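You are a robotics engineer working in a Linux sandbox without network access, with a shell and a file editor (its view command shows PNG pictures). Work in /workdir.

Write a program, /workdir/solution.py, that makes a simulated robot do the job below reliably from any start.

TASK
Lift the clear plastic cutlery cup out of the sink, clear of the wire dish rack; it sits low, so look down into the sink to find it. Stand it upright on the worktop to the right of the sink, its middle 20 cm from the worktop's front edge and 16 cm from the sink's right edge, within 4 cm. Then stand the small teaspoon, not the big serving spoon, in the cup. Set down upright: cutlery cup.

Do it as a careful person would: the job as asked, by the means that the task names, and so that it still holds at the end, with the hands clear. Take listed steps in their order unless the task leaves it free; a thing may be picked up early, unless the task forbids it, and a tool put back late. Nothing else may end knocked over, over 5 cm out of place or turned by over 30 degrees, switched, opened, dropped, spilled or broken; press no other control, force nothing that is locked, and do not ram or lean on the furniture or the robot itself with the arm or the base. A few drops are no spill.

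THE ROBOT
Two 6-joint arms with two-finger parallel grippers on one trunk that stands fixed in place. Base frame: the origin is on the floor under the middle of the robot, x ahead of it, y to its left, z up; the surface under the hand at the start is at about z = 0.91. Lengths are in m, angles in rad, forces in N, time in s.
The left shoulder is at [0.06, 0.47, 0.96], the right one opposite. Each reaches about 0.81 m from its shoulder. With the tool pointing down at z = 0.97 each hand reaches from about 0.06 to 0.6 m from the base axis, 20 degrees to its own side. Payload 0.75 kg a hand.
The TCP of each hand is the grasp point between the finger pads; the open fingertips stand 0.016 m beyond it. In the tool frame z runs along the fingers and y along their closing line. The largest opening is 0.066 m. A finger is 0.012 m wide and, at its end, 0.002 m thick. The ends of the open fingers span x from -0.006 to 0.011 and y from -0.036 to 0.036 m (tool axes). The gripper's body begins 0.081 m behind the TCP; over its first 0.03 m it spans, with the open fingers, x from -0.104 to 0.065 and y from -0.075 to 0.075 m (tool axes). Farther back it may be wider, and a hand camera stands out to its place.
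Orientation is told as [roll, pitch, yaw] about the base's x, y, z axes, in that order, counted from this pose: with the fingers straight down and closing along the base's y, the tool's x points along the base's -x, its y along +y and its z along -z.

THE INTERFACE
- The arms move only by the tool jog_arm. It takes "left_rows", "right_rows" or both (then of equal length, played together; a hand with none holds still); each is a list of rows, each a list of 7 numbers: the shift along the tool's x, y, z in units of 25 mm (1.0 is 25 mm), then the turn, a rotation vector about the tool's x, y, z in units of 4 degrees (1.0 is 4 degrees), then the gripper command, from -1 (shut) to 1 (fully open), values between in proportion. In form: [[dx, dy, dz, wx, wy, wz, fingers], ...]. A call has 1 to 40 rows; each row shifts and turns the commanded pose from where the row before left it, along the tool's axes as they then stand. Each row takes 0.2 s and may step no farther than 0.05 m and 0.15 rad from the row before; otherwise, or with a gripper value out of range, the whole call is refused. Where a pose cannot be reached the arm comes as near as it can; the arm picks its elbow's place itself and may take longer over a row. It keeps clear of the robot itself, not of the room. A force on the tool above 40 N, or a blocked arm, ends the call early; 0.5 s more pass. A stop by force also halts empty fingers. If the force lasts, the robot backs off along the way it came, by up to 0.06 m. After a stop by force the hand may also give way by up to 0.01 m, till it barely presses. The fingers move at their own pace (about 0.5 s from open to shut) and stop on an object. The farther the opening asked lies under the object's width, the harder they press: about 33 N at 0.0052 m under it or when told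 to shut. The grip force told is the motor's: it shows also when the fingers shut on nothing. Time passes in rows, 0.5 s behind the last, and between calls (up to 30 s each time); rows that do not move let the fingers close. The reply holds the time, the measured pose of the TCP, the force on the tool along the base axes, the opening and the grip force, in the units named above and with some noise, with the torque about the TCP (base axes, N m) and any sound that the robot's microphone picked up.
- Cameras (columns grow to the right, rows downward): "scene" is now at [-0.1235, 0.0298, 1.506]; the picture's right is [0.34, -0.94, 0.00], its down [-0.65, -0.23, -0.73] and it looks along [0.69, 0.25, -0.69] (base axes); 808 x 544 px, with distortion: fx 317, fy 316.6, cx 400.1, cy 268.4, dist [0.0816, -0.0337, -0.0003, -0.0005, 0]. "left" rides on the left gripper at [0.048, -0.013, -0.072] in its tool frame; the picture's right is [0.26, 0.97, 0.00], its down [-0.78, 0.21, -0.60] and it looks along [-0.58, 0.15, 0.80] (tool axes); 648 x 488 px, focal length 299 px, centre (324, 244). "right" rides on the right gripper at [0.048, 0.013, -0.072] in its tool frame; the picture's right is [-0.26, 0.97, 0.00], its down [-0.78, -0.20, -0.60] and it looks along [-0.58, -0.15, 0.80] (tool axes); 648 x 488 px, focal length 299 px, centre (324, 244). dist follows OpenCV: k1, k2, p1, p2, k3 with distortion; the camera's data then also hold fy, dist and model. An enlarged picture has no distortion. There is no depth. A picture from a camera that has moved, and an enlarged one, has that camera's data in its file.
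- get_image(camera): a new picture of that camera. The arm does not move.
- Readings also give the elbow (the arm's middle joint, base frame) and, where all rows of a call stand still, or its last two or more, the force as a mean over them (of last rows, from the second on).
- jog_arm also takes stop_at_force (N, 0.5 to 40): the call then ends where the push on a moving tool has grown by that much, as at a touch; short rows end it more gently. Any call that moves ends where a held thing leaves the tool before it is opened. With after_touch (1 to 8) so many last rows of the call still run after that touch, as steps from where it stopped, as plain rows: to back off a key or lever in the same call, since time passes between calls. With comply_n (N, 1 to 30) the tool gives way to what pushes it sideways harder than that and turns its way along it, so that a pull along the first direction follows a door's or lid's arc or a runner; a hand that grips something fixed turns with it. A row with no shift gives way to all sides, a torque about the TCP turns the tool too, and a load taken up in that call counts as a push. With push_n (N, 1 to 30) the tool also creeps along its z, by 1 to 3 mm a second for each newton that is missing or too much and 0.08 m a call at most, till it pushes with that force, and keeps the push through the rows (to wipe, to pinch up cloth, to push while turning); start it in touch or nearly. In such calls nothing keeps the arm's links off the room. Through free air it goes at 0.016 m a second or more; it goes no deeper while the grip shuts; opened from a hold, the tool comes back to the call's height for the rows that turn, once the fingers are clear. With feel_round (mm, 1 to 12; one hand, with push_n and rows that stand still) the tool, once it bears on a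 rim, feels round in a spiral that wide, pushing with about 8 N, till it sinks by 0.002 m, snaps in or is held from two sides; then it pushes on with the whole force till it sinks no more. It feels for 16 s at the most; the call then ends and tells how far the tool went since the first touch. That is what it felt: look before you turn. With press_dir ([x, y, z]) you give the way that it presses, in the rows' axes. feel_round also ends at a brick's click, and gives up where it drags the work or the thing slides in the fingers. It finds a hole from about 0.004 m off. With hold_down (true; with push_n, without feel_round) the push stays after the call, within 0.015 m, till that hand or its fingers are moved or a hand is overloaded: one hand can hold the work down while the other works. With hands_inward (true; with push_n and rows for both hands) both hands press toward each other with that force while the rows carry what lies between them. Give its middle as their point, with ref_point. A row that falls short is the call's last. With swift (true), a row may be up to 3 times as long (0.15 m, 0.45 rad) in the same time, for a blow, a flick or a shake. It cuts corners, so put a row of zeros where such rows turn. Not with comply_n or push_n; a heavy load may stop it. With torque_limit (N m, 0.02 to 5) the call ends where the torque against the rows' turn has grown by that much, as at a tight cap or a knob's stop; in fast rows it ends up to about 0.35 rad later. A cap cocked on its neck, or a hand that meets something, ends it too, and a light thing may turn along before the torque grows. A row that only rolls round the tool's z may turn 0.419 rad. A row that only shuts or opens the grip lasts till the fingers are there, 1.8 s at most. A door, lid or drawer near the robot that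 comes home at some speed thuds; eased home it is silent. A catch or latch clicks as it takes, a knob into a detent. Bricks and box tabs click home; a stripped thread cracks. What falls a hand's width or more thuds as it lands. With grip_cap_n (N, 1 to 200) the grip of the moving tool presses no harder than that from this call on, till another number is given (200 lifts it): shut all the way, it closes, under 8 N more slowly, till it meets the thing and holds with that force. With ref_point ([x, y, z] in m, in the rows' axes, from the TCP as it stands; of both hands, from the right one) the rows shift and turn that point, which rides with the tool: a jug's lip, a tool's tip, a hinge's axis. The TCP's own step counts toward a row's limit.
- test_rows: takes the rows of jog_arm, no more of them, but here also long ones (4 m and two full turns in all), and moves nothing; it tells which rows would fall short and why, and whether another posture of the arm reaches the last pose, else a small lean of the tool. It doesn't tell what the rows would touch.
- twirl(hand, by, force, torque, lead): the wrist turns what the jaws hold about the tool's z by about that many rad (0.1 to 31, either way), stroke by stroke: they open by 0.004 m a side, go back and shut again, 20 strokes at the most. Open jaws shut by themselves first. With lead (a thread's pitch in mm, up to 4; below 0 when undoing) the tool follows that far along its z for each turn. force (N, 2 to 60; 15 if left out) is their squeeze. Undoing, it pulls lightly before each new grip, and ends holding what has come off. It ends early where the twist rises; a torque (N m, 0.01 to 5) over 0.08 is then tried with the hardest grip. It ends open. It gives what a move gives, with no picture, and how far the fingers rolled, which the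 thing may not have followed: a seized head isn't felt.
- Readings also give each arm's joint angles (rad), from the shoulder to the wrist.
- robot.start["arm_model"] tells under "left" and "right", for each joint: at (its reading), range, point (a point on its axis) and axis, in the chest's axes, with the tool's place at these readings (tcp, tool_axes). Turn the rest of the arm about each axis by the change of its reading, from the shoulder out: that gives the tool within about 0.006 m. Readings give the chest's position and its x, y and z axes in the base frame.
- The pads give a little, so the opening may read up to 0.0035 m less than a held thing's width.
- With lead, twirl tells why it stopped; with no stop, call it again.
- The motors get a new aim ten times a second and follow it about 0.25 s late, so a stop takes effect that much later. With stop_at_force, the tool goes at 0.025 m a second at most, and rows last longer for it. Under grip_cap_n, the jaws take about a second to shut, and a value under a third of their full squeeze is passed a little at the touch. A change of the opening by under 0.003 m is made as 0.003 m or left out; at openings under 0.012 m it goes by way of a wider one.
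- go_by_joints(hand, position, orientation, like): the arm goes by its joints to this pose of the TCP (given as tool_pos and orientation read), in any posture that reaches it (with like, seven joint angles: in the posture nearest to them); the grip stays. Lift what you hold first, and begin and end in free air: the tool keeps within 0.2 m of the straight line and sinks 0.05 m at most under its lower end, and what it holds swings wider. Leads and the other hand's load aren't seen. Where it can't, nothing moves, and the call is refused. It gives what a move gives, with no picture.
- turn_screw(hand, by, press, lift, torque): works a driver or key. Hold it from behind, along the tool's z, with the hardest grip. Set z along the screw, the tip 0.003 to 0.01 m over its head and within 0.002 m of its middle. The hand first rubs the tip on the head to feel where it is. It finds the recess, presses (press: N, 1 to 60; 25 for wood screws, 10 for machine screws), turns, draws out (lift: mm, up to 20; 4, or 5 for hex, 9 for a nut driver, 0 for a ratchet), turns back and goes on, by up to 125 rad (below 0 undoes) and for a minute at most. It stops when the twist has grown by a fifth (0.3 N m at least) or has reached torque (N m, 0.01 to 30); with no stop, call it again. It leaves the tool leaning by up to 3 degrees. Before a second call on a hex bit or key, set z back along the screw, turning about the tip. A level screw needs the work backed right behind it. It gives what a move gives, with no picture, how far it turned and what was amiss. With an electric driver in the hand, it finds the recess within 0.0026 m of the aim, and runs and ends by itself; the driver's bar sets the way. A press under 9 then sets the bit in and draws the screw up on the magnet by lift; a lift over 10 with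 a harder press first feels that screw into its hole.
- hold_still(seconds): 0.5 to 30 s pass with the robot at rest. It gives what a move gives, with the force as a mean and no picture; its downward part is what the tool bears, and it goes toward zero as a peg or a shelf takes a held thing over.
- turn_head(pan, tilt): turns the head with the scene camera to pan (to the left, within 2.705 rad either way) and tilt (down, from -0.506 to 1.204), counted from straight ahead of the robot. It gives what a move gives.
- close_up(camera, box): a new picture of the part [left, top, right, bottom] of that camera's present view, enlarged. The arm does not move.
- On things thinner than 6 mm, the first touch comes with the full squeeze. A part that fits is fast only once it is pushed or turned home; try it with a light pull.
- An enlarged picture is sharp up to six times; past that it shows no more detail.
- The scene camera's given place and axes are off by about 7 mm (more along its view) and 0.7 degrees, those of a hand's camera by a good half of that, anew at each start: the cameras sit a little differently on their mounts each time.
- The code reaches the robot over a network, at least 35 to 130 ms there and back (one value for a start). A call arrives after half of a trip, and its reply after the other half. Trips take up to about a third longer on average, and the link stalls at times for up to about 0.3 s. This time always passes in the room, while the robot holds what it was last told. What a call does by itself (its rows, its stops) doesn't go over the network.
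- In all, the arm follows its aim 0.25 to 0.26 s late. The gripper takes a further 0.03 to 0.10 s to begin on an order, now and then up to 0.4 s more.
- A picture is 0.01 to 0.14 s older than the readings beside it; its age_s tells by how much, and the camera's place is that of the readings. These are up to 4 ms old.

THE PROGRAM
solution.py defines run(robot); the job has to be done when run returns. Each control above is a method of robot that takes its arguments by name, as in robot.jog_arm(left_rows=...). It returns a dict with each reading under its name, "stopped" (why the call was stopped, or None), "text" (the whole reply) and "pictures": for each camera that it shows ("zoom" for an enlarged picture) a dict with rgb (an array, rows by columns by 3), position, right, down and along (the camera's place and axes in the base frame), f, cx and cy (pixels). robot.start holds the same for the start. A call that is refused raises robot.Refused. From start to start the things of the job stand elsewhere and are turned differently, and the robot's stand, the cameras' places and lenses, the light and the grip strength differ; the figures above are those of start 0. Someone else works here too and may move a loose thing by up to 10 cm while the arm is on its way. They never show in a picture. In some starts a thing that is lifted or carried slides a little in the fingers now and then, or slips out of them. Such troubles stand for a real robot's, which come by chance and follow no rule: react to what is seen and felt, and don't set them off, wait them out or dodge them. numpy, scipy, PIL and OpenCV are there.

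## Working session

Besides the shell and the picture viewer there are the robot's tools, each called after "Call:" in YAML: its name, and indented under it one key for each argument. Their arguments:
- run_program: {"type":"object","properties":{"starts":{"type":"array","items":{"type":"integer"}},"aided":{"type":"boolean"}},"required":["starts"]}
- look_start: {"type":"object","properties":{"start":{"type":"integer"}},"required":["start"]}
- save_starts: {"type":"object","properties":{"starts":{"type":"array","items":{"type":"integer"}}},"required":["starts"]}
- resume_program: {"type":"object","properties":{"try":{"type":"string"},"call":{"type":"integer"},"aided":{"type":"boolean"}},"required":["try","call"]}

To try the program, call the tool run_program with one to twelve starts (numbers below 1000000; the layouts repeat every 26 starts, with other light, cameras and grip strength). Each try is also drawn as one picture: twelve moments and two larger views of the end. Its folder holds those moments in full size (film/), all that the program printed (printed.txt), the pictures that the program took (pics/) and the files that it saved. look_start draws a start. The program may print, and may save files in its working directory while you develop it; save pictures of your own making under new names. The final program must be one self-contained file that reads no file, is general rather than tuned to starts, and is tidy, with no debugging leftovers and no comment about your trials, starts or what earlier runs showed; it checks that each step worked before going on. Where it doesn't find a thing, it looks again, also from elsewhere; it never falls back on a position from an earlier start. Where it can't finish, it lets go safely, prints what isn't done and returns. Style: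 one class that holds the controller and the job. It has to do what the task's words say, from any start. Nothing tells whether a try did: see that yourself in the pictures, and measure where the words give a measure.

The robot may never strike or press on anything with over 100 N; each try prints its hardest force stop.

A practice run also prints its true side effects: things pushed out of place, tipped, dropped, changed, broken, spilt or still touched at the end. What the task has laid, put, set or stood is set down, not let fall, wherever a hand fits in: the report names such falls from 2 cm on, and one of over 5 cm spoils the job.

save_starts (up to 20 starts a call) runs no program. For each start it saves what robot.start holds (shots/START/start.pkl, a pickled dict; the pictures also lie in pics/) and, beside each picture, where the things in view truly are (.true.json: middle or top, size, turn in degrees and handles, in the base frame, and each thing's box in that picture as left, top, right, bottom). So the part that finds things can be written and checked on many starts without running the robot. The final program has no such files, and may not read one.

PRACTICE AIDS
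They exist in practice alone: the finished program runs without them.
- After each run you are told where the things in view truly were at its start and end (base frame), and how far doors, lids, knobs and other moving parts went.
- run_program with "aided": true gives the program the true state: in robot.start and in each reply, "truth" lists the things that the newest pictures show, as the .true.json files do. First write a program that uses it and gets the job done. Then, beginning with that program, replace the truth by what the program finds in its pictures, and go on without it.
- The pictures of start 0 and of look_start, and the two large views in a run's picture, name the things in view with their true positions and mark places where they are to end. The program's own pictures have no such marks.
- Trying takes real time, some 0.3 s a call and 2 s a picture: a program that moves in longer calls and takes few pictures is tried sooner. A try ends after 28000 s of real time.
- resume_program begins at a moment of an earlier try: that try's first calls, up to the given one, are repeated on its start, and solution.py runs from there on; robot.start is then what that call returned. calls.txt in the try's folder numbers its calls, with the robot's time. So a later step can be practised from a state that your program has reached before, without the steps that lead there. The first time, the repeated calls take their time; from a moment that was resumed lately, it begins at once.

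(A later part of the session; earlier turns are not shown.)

View /workdir/runs/020_start339/film.png

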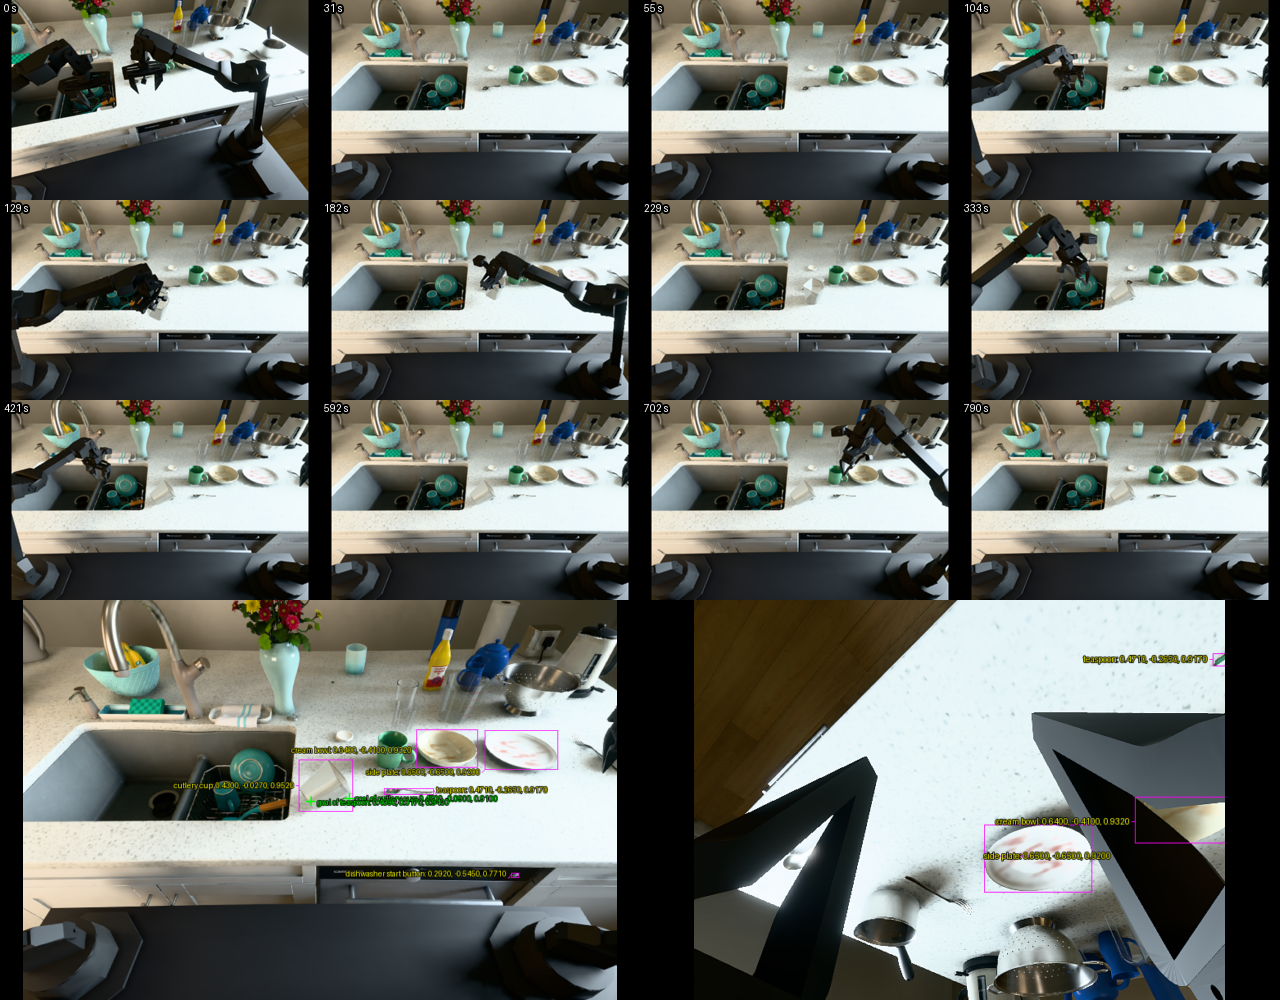

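```bash
cd /workdir; cat e6.py; cat ed.py lg.sh build.sh; ls src; ls runs/020_start339 runs/020_start339/pics runs/020_start339/film; head -c 3000 runs/020_start339/calls.txt
```

```text
import pickle, sys, traceback
class Dev(CutleryJob):
    views=[]
    def picture(self,camera,box=None):
        v=super().picture(camera,box)
        f=sys._getframe(1)
        while f.f_code.co_name in('zoom','zoom_on','zoom_on_worktop','look_down','zoom_on_goal','closer'): f=f.f_back
        v.tag=f.f_code.co_name;v.tools={h:self.tool(h) for h in HANDS};v.opening={h:self.state[h+'_opening'] for h in HANDS}
        v.expect=self.carried() if self.held else None;v.cup=self.cup;v.spoon=self.spoon;v.truth=[]
        self.views.append(v);return v
def run(robot):
    np.set_printoptions(suppress=True,linewidth=200)
    j=Dev(robot)
    try: j.run()
    finally:
        for v in j.views: v.pose=corrected(v,j.arms,j.errors);v.rgb=v.hidden=None
        pickle.dump(dict(log=j.views,arms=j.arms,errors=j.errors,sink=j.sink,edge=j.edge,goal=j.goal,mount=j.mount),open('log.pkl','wb'))
def sub(f,a,b):
    f='/workdir/src/'+f;s=open(f).read();assert s.count(a)==1,(f,a,s.count(a));open(f,'w').write(s.replace(a,b))
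def rep(f,start,end,new):
    f='/workdir/src/'+f;s=open(f).read();a=s.index(start);b=s.index(end,a+1);open(f,'w').write(s[:a]+new+s[b:])
#!/bin/bash
# compact log view
python - "$@" <<'PY'
import sys,re
t=open(f'/workdir/runs/{sys.argv[1]}/log.txt').read()
t=re.sub(r'\n    settle (\S+)',r' s\1',t);t=t.replace('cutlery cup','cup').replace('teaspoon','sp');t=re.sub(r' +',' ',t).replace('. ',' ').replace('.]',']').replace('[ ','[')
t=re.sub(r'\n (?!find cup)',' |',t)
L=t.split('\n');a,b=(int(x) for x in (sys.argv[2:]+['0','999'])[:2]) if len(sys.argv)>2 else (0,999)
print('\n'.join(L[a:b]))
PY
#!/bin/bash
cat src/*.py "$@" > solution.py
10_geometry.py
20_camera.py
30_shapes.py
40_grasps.py
50_control.py
60_job.py
runs/020_start339:
calls.txt
film
film.png
pics
printed.txt
solution.py

runs/020_start339/film:
00_0s.png
01_31s.png
02_55s.png
03_104s.png
04_129s.png
05_182s.png
06_229s.png
07_333s.png
08_421s.png
09_592s.png
10_702s.png
11_790s.png

runs/020_start339/pics:
000_left.json
000_left.png
000_right.json
000_right.png
000_scene.json
000_scene.png
005_scene.json
005_scene.png
006_zoom.json
006_zoom.png
007_zoom.json
007_zoom.png
010_right.json
010_right.png
014_right.json
014_right.png
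018_right.json
018_right.png
022_right.json
022_right.png
028_left.json
028_left.png
032_left.json
032_left.png
035_left.json
035_left.png
039_left.json
039_left.png
042_zoom.json
042_zoom.png
043_zoom.json
043_zoom.png
045_zoom.json
045_zoom.png
049_right.json
049_right.png
054_right.json
054_right.png
059_left.json
059_left.png
064_left.json
064_left.png
072_left.json
072_left.png
083_left.json
083_left.png
084_zoom.json
084_zoom.png
088_left.json
088_left.png
089_zoom.json
089_zoom.png
111_zoom.json
111_zoom.png
112_zoom.json
112_zoom.png
113_zoom.json
113_zoom.png
120_right.json
120_right.png
128_right.json
128_right.png
129_zoom.json
129_zoom.png
132_right.json
132_right.png
133_zoom.json
133_zoom.png
156_zoom.json
156_zoom.png
157_zoom.json
157_zoom.png
158_zoom.json
158_zoom.png
162_right.json
162_right.png
166_right.json
166_right.png
171_left.json
171_left.png
177_zoom.json
177_zoom.png
178_zoom.json
178_zoom.png
179_zoom.json
179_zoom.png
183_right.json
183_right.png
187_right.json
187_right.png
192_left.json
192_left.png
198_right.json
198_right.png
200_zoom.json
200_zoom.png
201_zoom.json
201_zoom.png
205_right.json
205_right.png
209_right.json
209_right.png
214_left.json
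214_left.png
216_zoom.json
216_zoom.png
217_zoom.json
217_zoom.png
223_right.json
223_right.png
254_zoom.json
254_zoom.png
255_zoom.json
255_zoom.png
256_zoom.json
256_zoom.png
259_left.json
259_left.png
262_left.json
262_left.png
266_left.json
266_left.png
269_left.json
269_left.png
273_right.json
273_right.png
278_right.json
278_right.png
282_left.json
282_left.png
284_zoom.json
284_zoom.png
285_zoom.json
285_zoom.png
286_zoom.json
286_zoom.png
290_left.json
290_left.png
293_left.json
293_left.png
296_left.json
296_left.png
299_left.json
299_left.png
304_right.json
304_right.png
308_right.json
308_right.png
312_left.json
312_left.png
315_zoom.json
315_zoom.png
316_zoom.json
316_zoom.png
317_zoom.json
317_zoom.png
320_left.json
320_left.png
323_left.json
323_left.png
326_left.json
326_left.png
329_left.json
329_left.png
334_right.json
334_right.png
338_right.json
338_right.png
342_left.json
342_left.png
344_zoom.json
344_zoom.png
345_zoom.json
345_zoom.png
347_zoom.json
347_zoom.png
350_left.json
350_left.png
353_left.json
353_left.png
356_left.json
356_left.png
359_left.json
359_left.png
364_right.json
364_right.png
368_right.json
368_right.png
372_left.json
372_left.png
374_zoom.json
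374_zoom.png
375_zoom.json
375_zoom.png
376_zoom.json
376_zoom.png
380_left.json
380_left.png
383_left.json
383_left.png
386_left.json
386_left.png
389_left.json
389_left.png
394_right.json
394_right.png
398_right.json
398_right.png
402_left.json
402_left.png
404_zoom.json
404_zoom.png
405_zoom.json
405_zoom.png
406_zoom.json
406_zoom.png
409_left.json
409_left.png
413_left.json
413_left.png
416_left.json
416_left.png
419_left.json
419_left.png
423_right.json
423_right.png
427_right.json
427_right.png
432_left.json
432_left.png
1 3.2 s jog_arm
2 6.7 s jog_arm
3 8.0 s turn_head
4 8.1 s get_image
5 8.4 s close_up
6 8.6 s close_up
7 11.9 s jog_arm
8 13.1 s hold_still
9 13.2 s get_image
10 16.3 s jog_arm
11 17.5 s hold_still
12 17.6 s get_image
13 19.1 s jog_arm
14 20.2 s hold_still
15 20.4 s get_image
16 23.9 s jog_arm
17 25.0 s hold_still
18 25.1 s get_image
19 31.0 s jog_arm
20 37.9 s jog_arm
21 39.0 s hold_still
22 39.1 s get_image
23 42.0 s jog_arm
24 43.1 s hold_still
25 43.3 s get_image
26 44.8 s jog_arm
27 45.9 s hold_still
28 46.0 s get_image
29 49.9 s jog_arm
30 51.0 s hold_still
31 51.2 s get_image
32 55.2 s jog_arm
33 59.3 s close_up
34 61.1 s close_up
35 63.3 s close_up
36 69.0 s jog_arm
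37 70.1 s hold_still
38 70.2 s get_image
39 75.3 s jog_arm
40 78.0 s jog_arm
41 79.2 s hold_still
42 79.3 s get_image
43 83.5 s jog_arm
44 87.0 s jog_arm
45 88.1 s hold_still
46 88.3 s get_image
47 93.7 s jog_arm
48 97.2 s jog_arm
49 98.4 s hold_still
50 98.5 s get_image
51 104.0 s jog_arm
52 106.6 s jog_arm
53 107.9 s jog_arm
54 108.9 s jog_arm
55 110.0 s hold_still
56 110.2 s get_image
57 112.0 s jog_arm
58 114.2 s jog_arm
59 115.3 s jog_arm
60 116.3 s jog_arm
61 117.6 s jog_arm
62 119.2 s jog_arm
63 122.9 s jog_arm
64 124.0 s hold_still
65 124.1 s get_image
66 124.3 s close_up
67 128.3 s jog_arm
68 129.4 s hold_still
69 129.6 s get_image
70 129.7 s close_up
71 131.5 s jog_arm
72 132.5 s jog_arm
73 133.8 s jog_arm
74 134.6 s jog_arm
75 135.4 s jog_arm
76 136.3 s jog_arm
77 137.1 s jog_arm
78 138.0 s jog_arm
79 138.8 s jog_arm
80 139.7 s jog_arm
81 140.5 s jog_arm
82 141.3 s jog_arm
83 142.2 s jog_arm
84 143.0 s jog_arm
85 144.3 s jog_arm
86 146.3 s jog_arm
87 148.4 s jog_arm
88 152.4 s jog_arm
89 152.6 s close_up
90 155.0 s close_up
91 157.5 s close_up
92 162.2 s jog_arm
93 163.3 s jog_arm
94 164.3 s jog_arm
95 165.4 s jog_arm
96 166.5 s hold_still
97 166.7 s get_image
98 168.5 s jog_arm
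99 170.8 s jog_arm
100 172.0 s jog_arm
101 173.7 s jog_arm
102 174.7 s jog_arm
103 175.8 s hold_still
104 176.0 s get_image
105 176.1 s close_up
106 179.1 s jog_arm
107 180.3 s hold_still
108 180.4 s get_image
109 180.6 s close_up
110 182.4 s jog_arm
111 183.4 s jog_arm
112 184.9 s jog_arm
113 185.7 s jog_arm
114 186.6 s jog_arm
115 187.4 s jog_arm
116 188.3 s jog_arm
117 189.1 s jog_arm
118 189.9 s jog_arm
119 190.8 s jog_arm
120 191.6 s jog_arm
121 192.5 s jog_arm
122 193.3 s jog_arm
123 194.2 s jog_arm
124 195.0 s jog_arm
125 196.7 s jog_arm
126 198.5 s jog_arm
127 199.8 s jog_arm
128 203.6 s jog_arm
129 203.8 s close_up
130 206.1 s close_up
131 208.7 s close_up
132 214.7 s jog_arm
133 215.9 s hold_still
134 216.0 s get_image
135 221.1 s jog_arm
136 223.8 s jog_arm
137 225.0 s hold_still
138 225.1 s get_image
139 229.4 s jog_arm
140 232.9 s jog_arm
141 234.0 s hold_still
142 234.2 s get_image
143 239.5 s jog_arm
144 248.4 s jog_arm
145 249.5 s jog_arm
146 253.9 s jog_arm
147 254.1 s close_up
148 256.5 s close_up
149 258.9 s close_up
150 264.8 s jog_arm
151 265.9 s hold_still
152 266.1 s ge
```

```bash
cd /workdir && cat mont.py; sed -n 140,200p runs/020_start339/calls.txt | tr '\n' ';'; cat lib.py; cat t20.py; cat t21.py; cat shm.py
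```

```text
import sys,cv2,numpy as np
def mont(files,out,cols=3,scale=1.0,labels=None):
    ims=[]
    for i,f in enumerate(files):
        im=cv2.imread(f) if isinstance(f,str) else f.copy()
        if scale!=1: im=cv2.resize(im,None,fx=scale,fy=scale,interpolation=cv2.INTER_AREA if scale<1 else cv2.INTER_CUBIC)
        l=labels[i] if labels else (f[-28:] if isinstance(f,str) else str(i))
        cv2.putText(im,l,(4,16),0,0.5,(0,0,255),2)
        ims.append(im)
    h=max(i.shape[0] for i in ims); w=max(i.shape[1] for i in ims)
    rows=(len(ims)+cols-1)//cols
    M=np.zeros((rows*h,cols*w,3),np.uint8)
    for i,im in enumerate(ims):
        M[(i//cols)*h:(i//cols)*h+im.shape[0],(i%cols)*w:(i%cols)*w+im.shape[1]]=im
    cv2.imwrite(out,M)
if __name__=='__main__':
    mont(sys.argv[4:],sys.argv[1],int(sys.argv[2]),float(sys.argv[3]))
140 232.9 s jog_arm;141 234.0 s hold_still;142 234.2 s get_image;143 239.5 s jog_arm;144 248.4 s jog_arm;145 249.5 s jog_arm;146 253.9 s jog_arm;147 254.1 s close_up;148 256.5 s close_up;149 258.9 s close_up;150 264.8 s jog_arm;151 265.9 s hold_still;152 266.1 s get_image;153 271.3 s jog_arm;154 274.0 s jog_arm;155 275.1 s hold_still;156 275.2 s get_image;157 279.8 s jog_arm;158 283.3 s jog_arm;159 284.4 s hold_still;160 284.5 s get_image;161 290.1 s jog_arm;162 297.9 s jog_arm;163 299.0 s jog_arm;164 300.1 s hold_still;165 300.2 s get_image;166 308.5 s jog_arm;167 308.6 s close_up;168 310.9 s close_up;169 314.3 s jog_arm;170 315.4 s hold_still;171 315.6 s get_image;172 321.0 s jog_arm;173 323.7 s jog_arm;174 324.8 s hold_still;175 325.0 s get_image;176 329.8 s jog_arm;177 333.2 s jog_arm;178 334.4 s hold_still;179 334.5 s get_image;180 340.0 s jog_arm;181 342.2 s close_up;182 345.3 s close_up;183 353.0 s jog_arm;184 354.1 s jog_arm;185 355.3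 s jog_arm;186 356.5 s hold_still;187 356.6 s get_image;188 358.3 s jog_arm;189 359.8 s jog_arm;190 360.8 s jog_arm;191 362.3 s jog_arm;192 363.1 s jog_arm;193 364.0 s jog_arm;194 364.8 s jog_arm;195 365.7 s jog_arm;196 366.5 s jog_arm;197 367.4 s jog_arm;198 368.6 s jog_arm;199 370.2 s jog_arm;200 371.5 s jog_arm;import glob,json,pickle,time,sys
exec(''.join(open(f).read() for f in sorted(glob.glob('/workdir/src/*.py'))))
from mont import mont
np.set_printoptions(suppress=True,linewidth=200,precision=3)
def load(n):
    D=Record(**pickle.load(open(f'/workdir/runs/{n}/log.pkl','rb')));D.name=n
    F=[f for f in sorted(glob.glob(f'/workdir/runs/{n}/pics/*.png'),key=lambda f:int(f.split('/')[-1].split('_')[0])) if '/000_' not in f]
    assert len(F)==len(D.log),(len(F),len(D.log))
    for v,f in zip(D.log,F):
        if v.rgb is None: v.rgb=cv2.imread(f)[...,::-1].copy()
    return D
def tr(v,name):
    for t in v.truth:
        if t['name']==name and 'centre' in t: return t
def cup_true(v):
    t=tr(v,'cutlery cup')
    if t is None: return None
    return frame(turn(Z,np.radians(t['yaw']+90)),[*t['centre'][:2],t['foot_top_z'][0]])@frame(np.eye(3),[0,0.009,0])
def spoon_true(v):
    t=tr(v,'teaspoon')
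    return None if t is None else frame(turn(Z,np.radians(t['yaw'])),[*t['centre'][:2],TOP])
def ortho(v,T,half=0.075,step=0.00025,lines=True):
    g=plane_grid(T,(-half,-half),(half+step/2,half+step/2),step)
    im=rectify(v,g)[0][::-1,::-1,::-1].astype(np.uint8).copy()
    if lines:
        n=round(0.01/step);c=len(im)//2
        for t in range(c%n,len(im),n): im[t,::4]=(0,0,255);im[::4,t]=(0,0,255)
        im[c]=(0,0,255);im[:,c]=(0,0,255)
    return im
def hide(D,v):
    if getattr(v,'hidden',None) is not None: return v
    G=[]
    for h in HANDS:
        if v.camera in (h,'scene'):
            q=v.q+D.errors[h][:6] if v.camera==h else inverse(D.arms[h],v.tools[h])
            g=arm_outlines(D.arms[h],q,v.opening[h]);G+=g[:2] if v.camera==h else g
    v.hidden=covered(v,G);return v
def draw(v,shape,T,im=None,col=(0,0,255)):
    if im is None:
        im=v.rgb[...,::-1].copy()
        c,_=cv2.findContours(v.hidden,cv2.RETR_LIST,cv2.CHAIN_APPROX_SIMPLE);cv2.drawContours(im,c,-1,(0,255,255),1)
    if T is not None:
        for p in project(v,placed(T,shape.points[shape.edges>0])):
            if abs(p).max()<3000: cv2.circle(im,(int(p[0]*8),int(p[1]*8)),6,col,-1,cv2.LINE_AA,3)
    return im
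CUP,SP=cup_shape(),spoon_shape()
RUNS=sorted(f.split('/')[-2] for f in glob.glob('/workdir/runs/*/log.pkl') if f.split('/')[-2]>='007')
from lib import *
import lib
class R_: Refused=KeyError
def job(D):
    r=R_();r.start=pickle.load(open('shots/0/start.pkl','rb'));j=CutleryJob(r)
    j.sink,j.edge,j.goal,j.errors,j.arms=D.sink,D.edge,D.goal,D.errors,D.arms;j.closer=lambda v,s,f:f;return j
lib.log=lambda *w:print(*w,end=' ')
for n in sys.argv[1:]:
    D=load(n);j=job(D);V=[(i,hide(D,v)) for i,v in enumerate(D.log) if v.tag=='next_step'];first=V[0][1]
    j.spoon=None;j.map_things(first);j.spoon=j.find_spoon(first);j.map_things(first);print()
    for i,v in V[1:8]:
        j.cup=D.log[i+2].cup if i+2<len(D.log) else v.cup
        print(n[9:],i,end='');j.find_spoon(v);j.find_spoon(altered(v,rgb=np.minimum(changes(v,first).rgb,UNCHANGED)));print()
    for i,v in [(i,v) for i,v in enumerate(D.log) if v.tag=='look_over_worktop'][:6]:
        j.cup=v.cup;print(i,end='');j.find_spoon(hide(D,v));print()
exec(open('t20.py').read().split('lib.log=')[0])
import os
out=[]
for n in sorted(os.path.basename(os.path.dirname(f)) for f in glob.glob('runs/01[2489]*/log.pkl')):
    D=load(n);j=job(D);H=[v for v in D.log if v.tag=='hover']
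    L=[l for l in open(f'runs/{n}/log.txt') if l.startswith(('  hover','CUP','SPOON'))]
    kind=None;k=0;prev=False
    for l in L:
        if not l.startswith('  h'): kind=l[0];prev=False;continue
        v=hide(D,H[k]);k+=1
        if prev: continue
        prev=True
        sh,pose=(j.cup_shape,v.cup) if kind=='C' else (j.spoon_shape,v.spoon)
        f=j.match_again(v,sh,pose,.005 if origin(pose)[2]<.8 else .001)
        d=difference(pose,f.pose)*[1e3,1e3,1e3,57,57,57];w=l.replace('[',' ').replace(']',' ').split();q=float(w[1]);o=np.array(w[3:9],float)
        out.append((kind,f.quality,f.visible,np.abs(d[:2]).max()))
        if np.abs(d-o)[[0,1,5]].max()>4 or np.abs(d[:2]).max()>15: print(n[9:],kind,'%.2f'%q,o[[0,1,5]].astype(int),'-> %.2f %.2f'%(f.quality,f.visible),d[[0,1,5]].round().astype(int))
for kd in 'CS':
    a=np.array([o[1:] for o in out if o[0]==kd and o[3]<15]);print(kd,len(a),a.min(0).round(2),np.median(a,0).round(2))
from lib import *
# python shm.py cols scale run:i,j,k run:...
ims=[];lab=[]
for a in sys.argv[3:]:
    n,I=a.split(':');L=load(n).log
    for i in map(int,I.split(',')):
        ims.append(cv2.resize(L[i].rgb[...,::-1],(648,436 if L[i].camera=='scene' else 488)));lab.append(f'{n[9:]} {i} {L[i].tag}')
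mont(ims,'v/a.png',int(sys.argv[1]),float(sys.argv[2]),lab)
```

```bash
cd /workdir && python - <<'E'
import cv2,numpy as np
d='runs/020_start339/pics/'
names='042_zoom 043_zoom 045_zoom 111_zoom 156_zoom 157_zoom 158_zoom 162_right 171_left 177_zoom 178_zoom 179_zoom 183_right 198_right 200_zoom 216_zoom'.split()
ims=[]
for n in names:
    i=cv2.resize(cv2.imread(d+n+'.png'),(400,280),interpolation=cv2.INTER_AREA);cv2.putText(i,n,(4,16),0,.55,(0,0,255),2);ims.append(i)
cv2.imwrite('v.png',np.vstack([np.hstack(ims[k:k+4]) for k in range(0,16,4)]))
E
```

```text
(no output)
```

View /workdir/v.png

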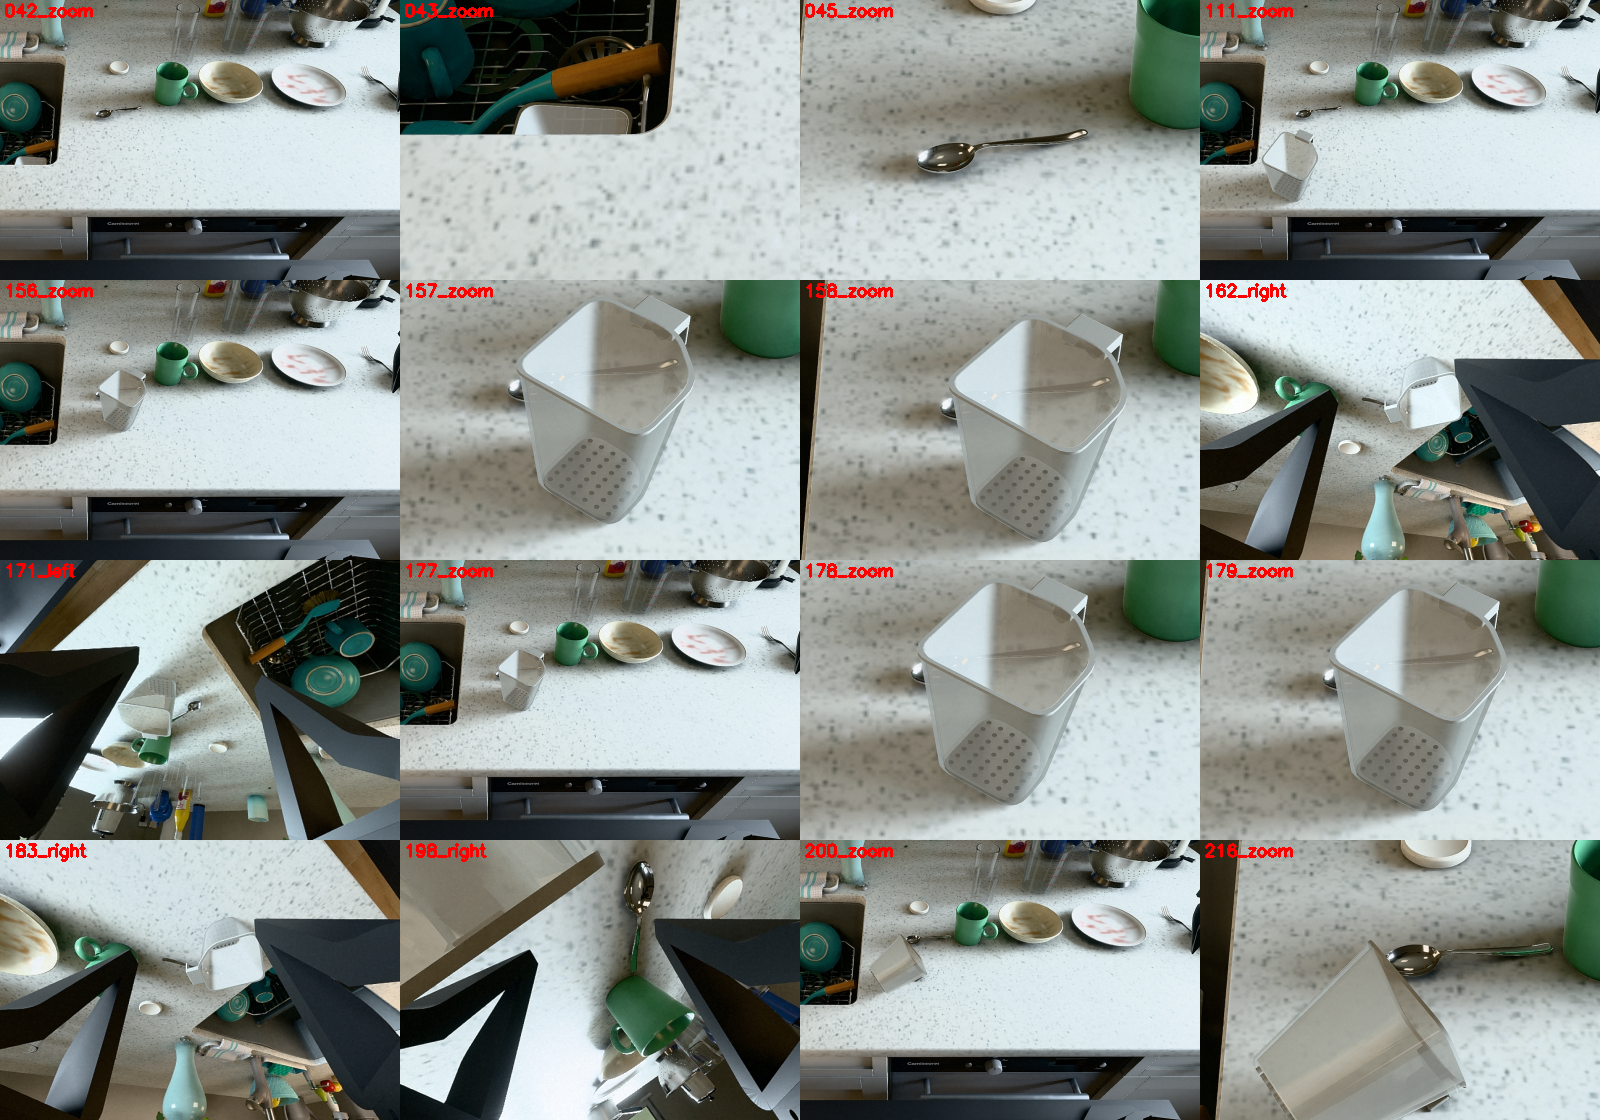

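```bash
cd /workdir && ./build.sh e6.py && grep -n "log(" src/*.py | cut -c1-220
```

```text
src/10_geometry.py:200:def log(*words):
src/30_shapes.py:77:    level = blur(np.log(colour.astype(np.float32) + 40), 0.9)
src/50_control.py:70:                log("STOPPED", self.state["stopped"])
src/50_control.py:117:        if min(lacking) > 0: log("travel", hand, np.round(lacking, 3), room.round(3))
src/50_control.py:351:        log("matches", len(matches), "of", len(views))
src/50_control.py:373:        log("edges", round(self.edge, 3), np.round(edges, 3))
src/60_job.py:32:        log("  find cup", view.camera, "%.2f" % found.support, origin(found.pose).round(3), round(np.degrees(heading(axes(found.pose)[:, 0]))))
src/60_job.py:48:        log("  find sp", view.camera, "%.2f %.2f" % (found.support, self.clutter(view, found.pose)), origin(found.pose).round(3), round(np.degrees(heading(axes(found.pose)[:, 0]))))
src/60_job.py:65:        colours = np.log(cv2.medianBlur(rectify(view, grid)[0].astype(np.uint8), 7)[ring] + 20.0)
src/60_job.py:91:            log("  sink", "%.2f %.2f" % (found.support, found.quality), origin(found.pose).round(3))
src/60_job.py:106:        log("  stands %.2f" % found.support)
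src/60_job.py:127:            log("    settle %.1f" % (1e3 * lag))
src/60_job.py:142:            log("  hover %.2f %.2f" % (found.quality, found.visible), (difference(pose, found.pose) * [1e3, 1e3, 1e3, 57, 57, 57]).round())
src/60_job.py:157:        log("  shut %.4f" % self.state[hand + "_opening"])
src/60_job.py:167:        log("  carry %.2f" % ease[best], best)
src/60_job.py:196:        log("  down", (1e3 * (origin(self.tool(hand)) - origin(tool))).round(1))
src/60_job.py:207:        log("  held cup %.2f %.2f" % (found.quality, found.visible), (difference(cup, found.pose) * [1e3, 1e3, 1e3, 57, 57, 57]).round())
src/60_job.py:216:        log("  cup below %.2f %.2f" % (cup.quality, cup.visible), (difference(self.cup, cup.pose) * [1e3, 1e3, 1e3, 57, 57, 57]).round())
src/60_job.py:220:            log("  spoon hidden")
src/60_job.py:228:        log("  held spoon %.2f %.2f" % (found.quality, found.visible), (difference(spoon, found.pose) * [1e3, 1e3, 1e3, 57, 57, 57]).round())
src/60_job.py:235:        log("CUP", plan.hand, "%.2f" % plan.ease, plan.final, plan.grasp, origin(plan.target).round(3), "t", round(self.state["time_s"]))
src/60_job.py:251:        log("SPOON", plan.hand, "%.2f" % plan.ease, plan.final, plan.grasp, self.spoon_grasps.poses[plan.grasp][:3, 2:].T.round(3).tolist(), origin(plan.target).round(3), "t", round(self.state["time_s"]
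src/60_job.py:260:        log("  table", (1e3 * (origin(inverted(spoon) @ self.tool(hand)) - origin(grasp))).round(1))
src/60_job.py:278:        log("  in", (1e3 * (origin(self.tool(hand)) - origin(tool))).round(1), self.state[hand + "_opening"])
src/60_job.py:312:        log("goal", self.goal.round(4), "t", round(self.state["time_s"]))
src/60_job.py:378:                log("SETBACK", trouble)
```

Call:
run_program:
  starts: [339,342,344,340]

```text
start 339: the program ran to its end; ended at 424 s after 205 calls; force stops 1, the hardest at 40 N; side effects: none; picture: runs/021_start339/film.png
truly, at the start (base frame, m): cutlery cup middle [0.468, 0.162, 0.709], turned -95.0 degrees; right worktop top [0.58, -0.63, 0.91], turned -90.0 degrees; teaspoon middle [0.547, -0.088, 0.917], turned 108.0 degrees; dishwasher power button middle [0.292, -0.205, 0.771], slid to -0.0 (shut 0.0, open 0.002); dishwasher program dial middle [0.283, -0.265, 0.777], turned to 0.0 degrees (shut 0.0, open 240.0); green mug middle [0.601, -0.246, 0.955], turned -120.0 degrees
truly, at the end (base frame, m): cutlery cup middle [0.337, -0.003, 0.964], turned -32.0 degrees; teaspoon middle [0.547, -0.088, 0.917], turned 108.0 degrees; cutlery cup top [0.332, 0.003, 0.914], turned -28.0 degrees; dishwasher power button middle [0.292, -0.205, 0.771], slid to -0.0 (shut 0.0, open 0.002); green mug middle [0.601, -0.246, 0.955], turned -120.0 degrees; dishwasher program dial middle [0.283, -0.265, 0.777], turned to 0.0 degrees (shut 0.0, open 240.0); plastic lid middle [0.75, -0.1, 0.915], turned -90.0 degrees; cream bowl middle [0.64, -0.41, 0.932], turned -90.0 degrees
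truly, parts that move: dishwasher power button slides from 0 (shut) to 2 (open) mm: -0 at the start, -0 to -0 on the way, -0 at the end; dishwasher program dial turns from 0 (shut) to 240 (open) degrees: 0 at the start, 0 to 0 on the way, 0 at the end; dishwasher start button slides from 0 (shut) to 2 (open) mm: -0 at the start, -0 to -0 on the way, -0 at the end; disposer button slides from 0 (shut) to 5 (open) mm: -0 at the start, -0 to -0 on the way, -0 at the end; tap lever turns from 0 (shut) to 30 (open) degrees: -0 at the start, -0 to -0 on the way, -0 at the end; temperature collar turns from 0 (shut) to 90 (open) degrees: -0 at the start, -0 to -0 on the way, -0 at the end; right sink cupboard door turns from 0 (shut) to 108 (open) degrees: 0 at the start, 0 to 0 on the way, 0 at the end
Setback: no way to the teaspoon
Setback: the teaspoon is no longer where it was
Setback: the teaspoon is no longer where it was
Setback: the teaspoon is no longer where it was
Setback: the teaspoon is no longer where it was
Setback: the teaspoon is no longer where it was
Setback: the teaspoon is no longer where it was
Setback: the teaspoon is no longer where it was
Not done: placing the cutlery cup and standing the teaspoon in it.

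start 342: the program ran to its end; ended at 313 s after 214 calls; force stops 0; side effects: none; picture: runs/021_start342/film.png
truly, at the start (base frame, m): cutlery cup middle [0.468, 0.162, 0.709], turned -95.0 degrees; teaspoon middle [0.381, -0.114, 0.917], turned -146.0 degrees; cutlery cup top [0.471, 0.169, 0.66], turned -90.0 degrees; dishwasher power button middle [0.292, -0.205, 0.771], slid to -0.0 (shut 0.0, open 0.002); dishwasher program dial middle [0.283, -0.265, 0.777], turned to 0.0 degrees (shut 0.0, open 240.0); green mug middle [0.601, -0.246, 0.955], turned -120.0 degrees
truly, at the end (base frame, m): cutlery cup middle [0.46, -0.091, 0.964], turned -10.0 degrees; right worktop top [0.58, -0.63, 0.91], turned -90.0 degrees; teaspoon middle [0.452, -0.066, 0.977], turned -106.0 degrees; dishwasher start button middle [0.292, -0.545, 0.771], slid to -0.0 (shut 0.0, open 0.002); side plate middle [0.65, -0.65, 0.92], turned -90.0 degrees; cream bowl middle [0.64, -0.41, 0.932], turned -90.0 degrees
truly, parts that move: dishwasher power button slides from 0 (shut) to 2 (open) mm: -0 at the start, -0 to -0 on the way, -0 at the end; dishwasher program dial turns from 0 (shut) to 240 (open) degrees: 0 at the start, 0 to 0 on the way, 0 at the end; dishwasher start button slides from 0 (shut) to 2 (open) mm: -0 at the start, -0 to -0 on the way, -0 at the end; disposer button slides from 0 (shut) to 5 (open) mm: -0 at the start, -0 to -0 on the way, -0 at the end; tap lever turns from 0 (shut) to 30 (open) degrees: -0 at the start, -0 to -0 on the way, -0 at the end; temperature collar turns from 0 (shut) to 90 (open) degrees: -0 at the start, -0 to -0 on the way, -0 at the end; right sink cupboard door turns from 0 (shut) to 108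 (open) degrees: 0 at the start, 0 to 0 on the way, 0 at the end
Setback: the teaspoon did not come up
Done: the cutlery cup stands in its place with the teaspoon in it.

start 344: the program ran to its end; ended at 320 s after 218 calls; force stops 0; side effects: none; picture: runs/021_start344/film.png
truly, at the start (base frame, m): cutlery cup middle [0.468, 0.062, 0.709], turned -95.0 degrees; right worktop top [0.58, -0.73, 0.91], turned -90.0 degrees; teaspoon middle [0.447, -0.249, 0.917], turned 154.0 degrees; dishwasher power button middle [0.292, -0.305, 0.771], slid to -0.0 (shut 0.0, open 0.002); dishwasher program dial middle [0.283, -0.365, 0.777], turned to 0.0 degrees (shut 0.0, open 240.0); green mug middle [0.601, -0.346, 0.955], turned -120.0 degrees
truly, at the end (base frame, m): cutlery cup middle [0.454, -0.171, 0.964], turned 90.0 degrees; right worktop top [0.58, -0.73, 0.91], turned -90.0 degrees; teaspoon middle [0.442, -0.16, 0.978], turned -88.0 degrees; cutlery cup top [0.451, -0.179, 0.914], turned 94.0 degrees; dishwasher start button middle [0.292, -0.645, 0.771], slid to -0.0 (shut 0.0, open 0.002); cream bowl middle [0.64, -0.51, 0.932], turned -90.0 degrees; dishwasher program dial middle [0.283, -0.365, 0.777], turned to 0.0 degrees (shut 0.0, open 240.0); green mug middle [0.601, -0.346, 0.955], turned -120.0 degrees
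truly, parts that move: dishwasher power button slides from 0 (shut) to 2 (open) mm: -0 at the start, -0 to -0 on the way, -0 at the end; dishwasher program dial turns from 0 (shut) to 240 (open) degrees: 0 at the start, 0 to 0 on the way, 0 at the end; dishwasher start button slides from 0 (shut) to 2 (open) mm: -0 at the start, -0 to -0 on the way, -0 at the end; disposer button slides from 0 (shut) to 5 (open) mm: -0 at the start, -0 to -0 on the way, -0 at the end; right sink cupboard door turns from 0 (shut) to 108 (open) degrees: 0 at the start, 0 to 0 on the way, 0 at the end; tap lever turns from 0 (shut) to 30 (open) degrees: -0 at the start, -0 to -0 on the way, -0 at the end
Setback: the teaspoon is no longer where it was
Setback: the fingers missed the teaspoon
Done: the cutlery cup stands in its place with the teaspoon in it.

start 340: the program ran to its end; ended at 724 s after 405 calls; force stops 0; side effects: none; picture: runs/021_start340/film.png
truly, at the start (base frame, m): cutlery cup middle [0.518, 0.112, 0.709], turned -95.0 degrees; right worktop top [0.63, -0.68, 0.91], turned -90.0 degrees; teaspoon middle [0.558, -0.156, 0.917], turned -29.0 degrees; dishwasher power button middle [0.342, -0.255, 0.771], slid to -0.0 (shut 0.0, open 0.002); dishwasher program dial middle [0.333, -0.315, 0.777], turned to 0.0 degrees (shut 0.0, open 240.0); green mug middle [0.651, -0.296, 0.955], turned -120.0 degrees
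truly, at the end (base frame, m): cutlery cup middle [0.506, -0.12, 0.964], turned 90.0 degrees; right worktop top [0.63, -0.68, 0.91], turned -90.0 degrees; teaspoon middle [0.645, -0.132, 0.917], turned -23.0 degrees; cutlery cup top [0.504, -0.128, 0.914], turned 94.0 degrees; dishwasher start button middle [0.342, -0.595, 0.771], slid to -0.0 (shut 0.0, open 0.002)
truly, parts that move: dishwasher power button slides from 0 (shut) to 2 (open) mm: -0 at the start, -0 to -0 on the way, -0 at the end; dishwasher program dial turns from 0 (shut) to 240 (open) degrees: 0 at the start, 0 to 0 on the way, 0 at the end; dishwasher start button slides from 0 (shut) to 2 (open) mm: -0 at the start, -0 to -0 on the way, -0 at the end; disposer button slides from 0 (shut) to 5 (open) mm: -0 at the start, -0 to -0 on the way, -0 at the end; right sink cupboard door turns from 0 (shut) to 108 (open) degrees: 0 at the start, 0 to 0 on the way, 0 at the end; tap lever turns from 0 (shut) to 30 (open) degrees: -0 at the start, -0 to -0 on the way, -0 at the end
Setback: the teaspoon is no longer where it was
Setback: no arm can take the teaspoon
Setback: no arm can take the teaspoon
Setback: no arm can take the teaspoon
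Setback: no arm can take the teaspoon
Setback: no arm can take the teaspoon
Setback: no arm can take the teaspoon
Setback: no arm can take the teaspoon
Not done: standing the teaspoon in the cup.
```

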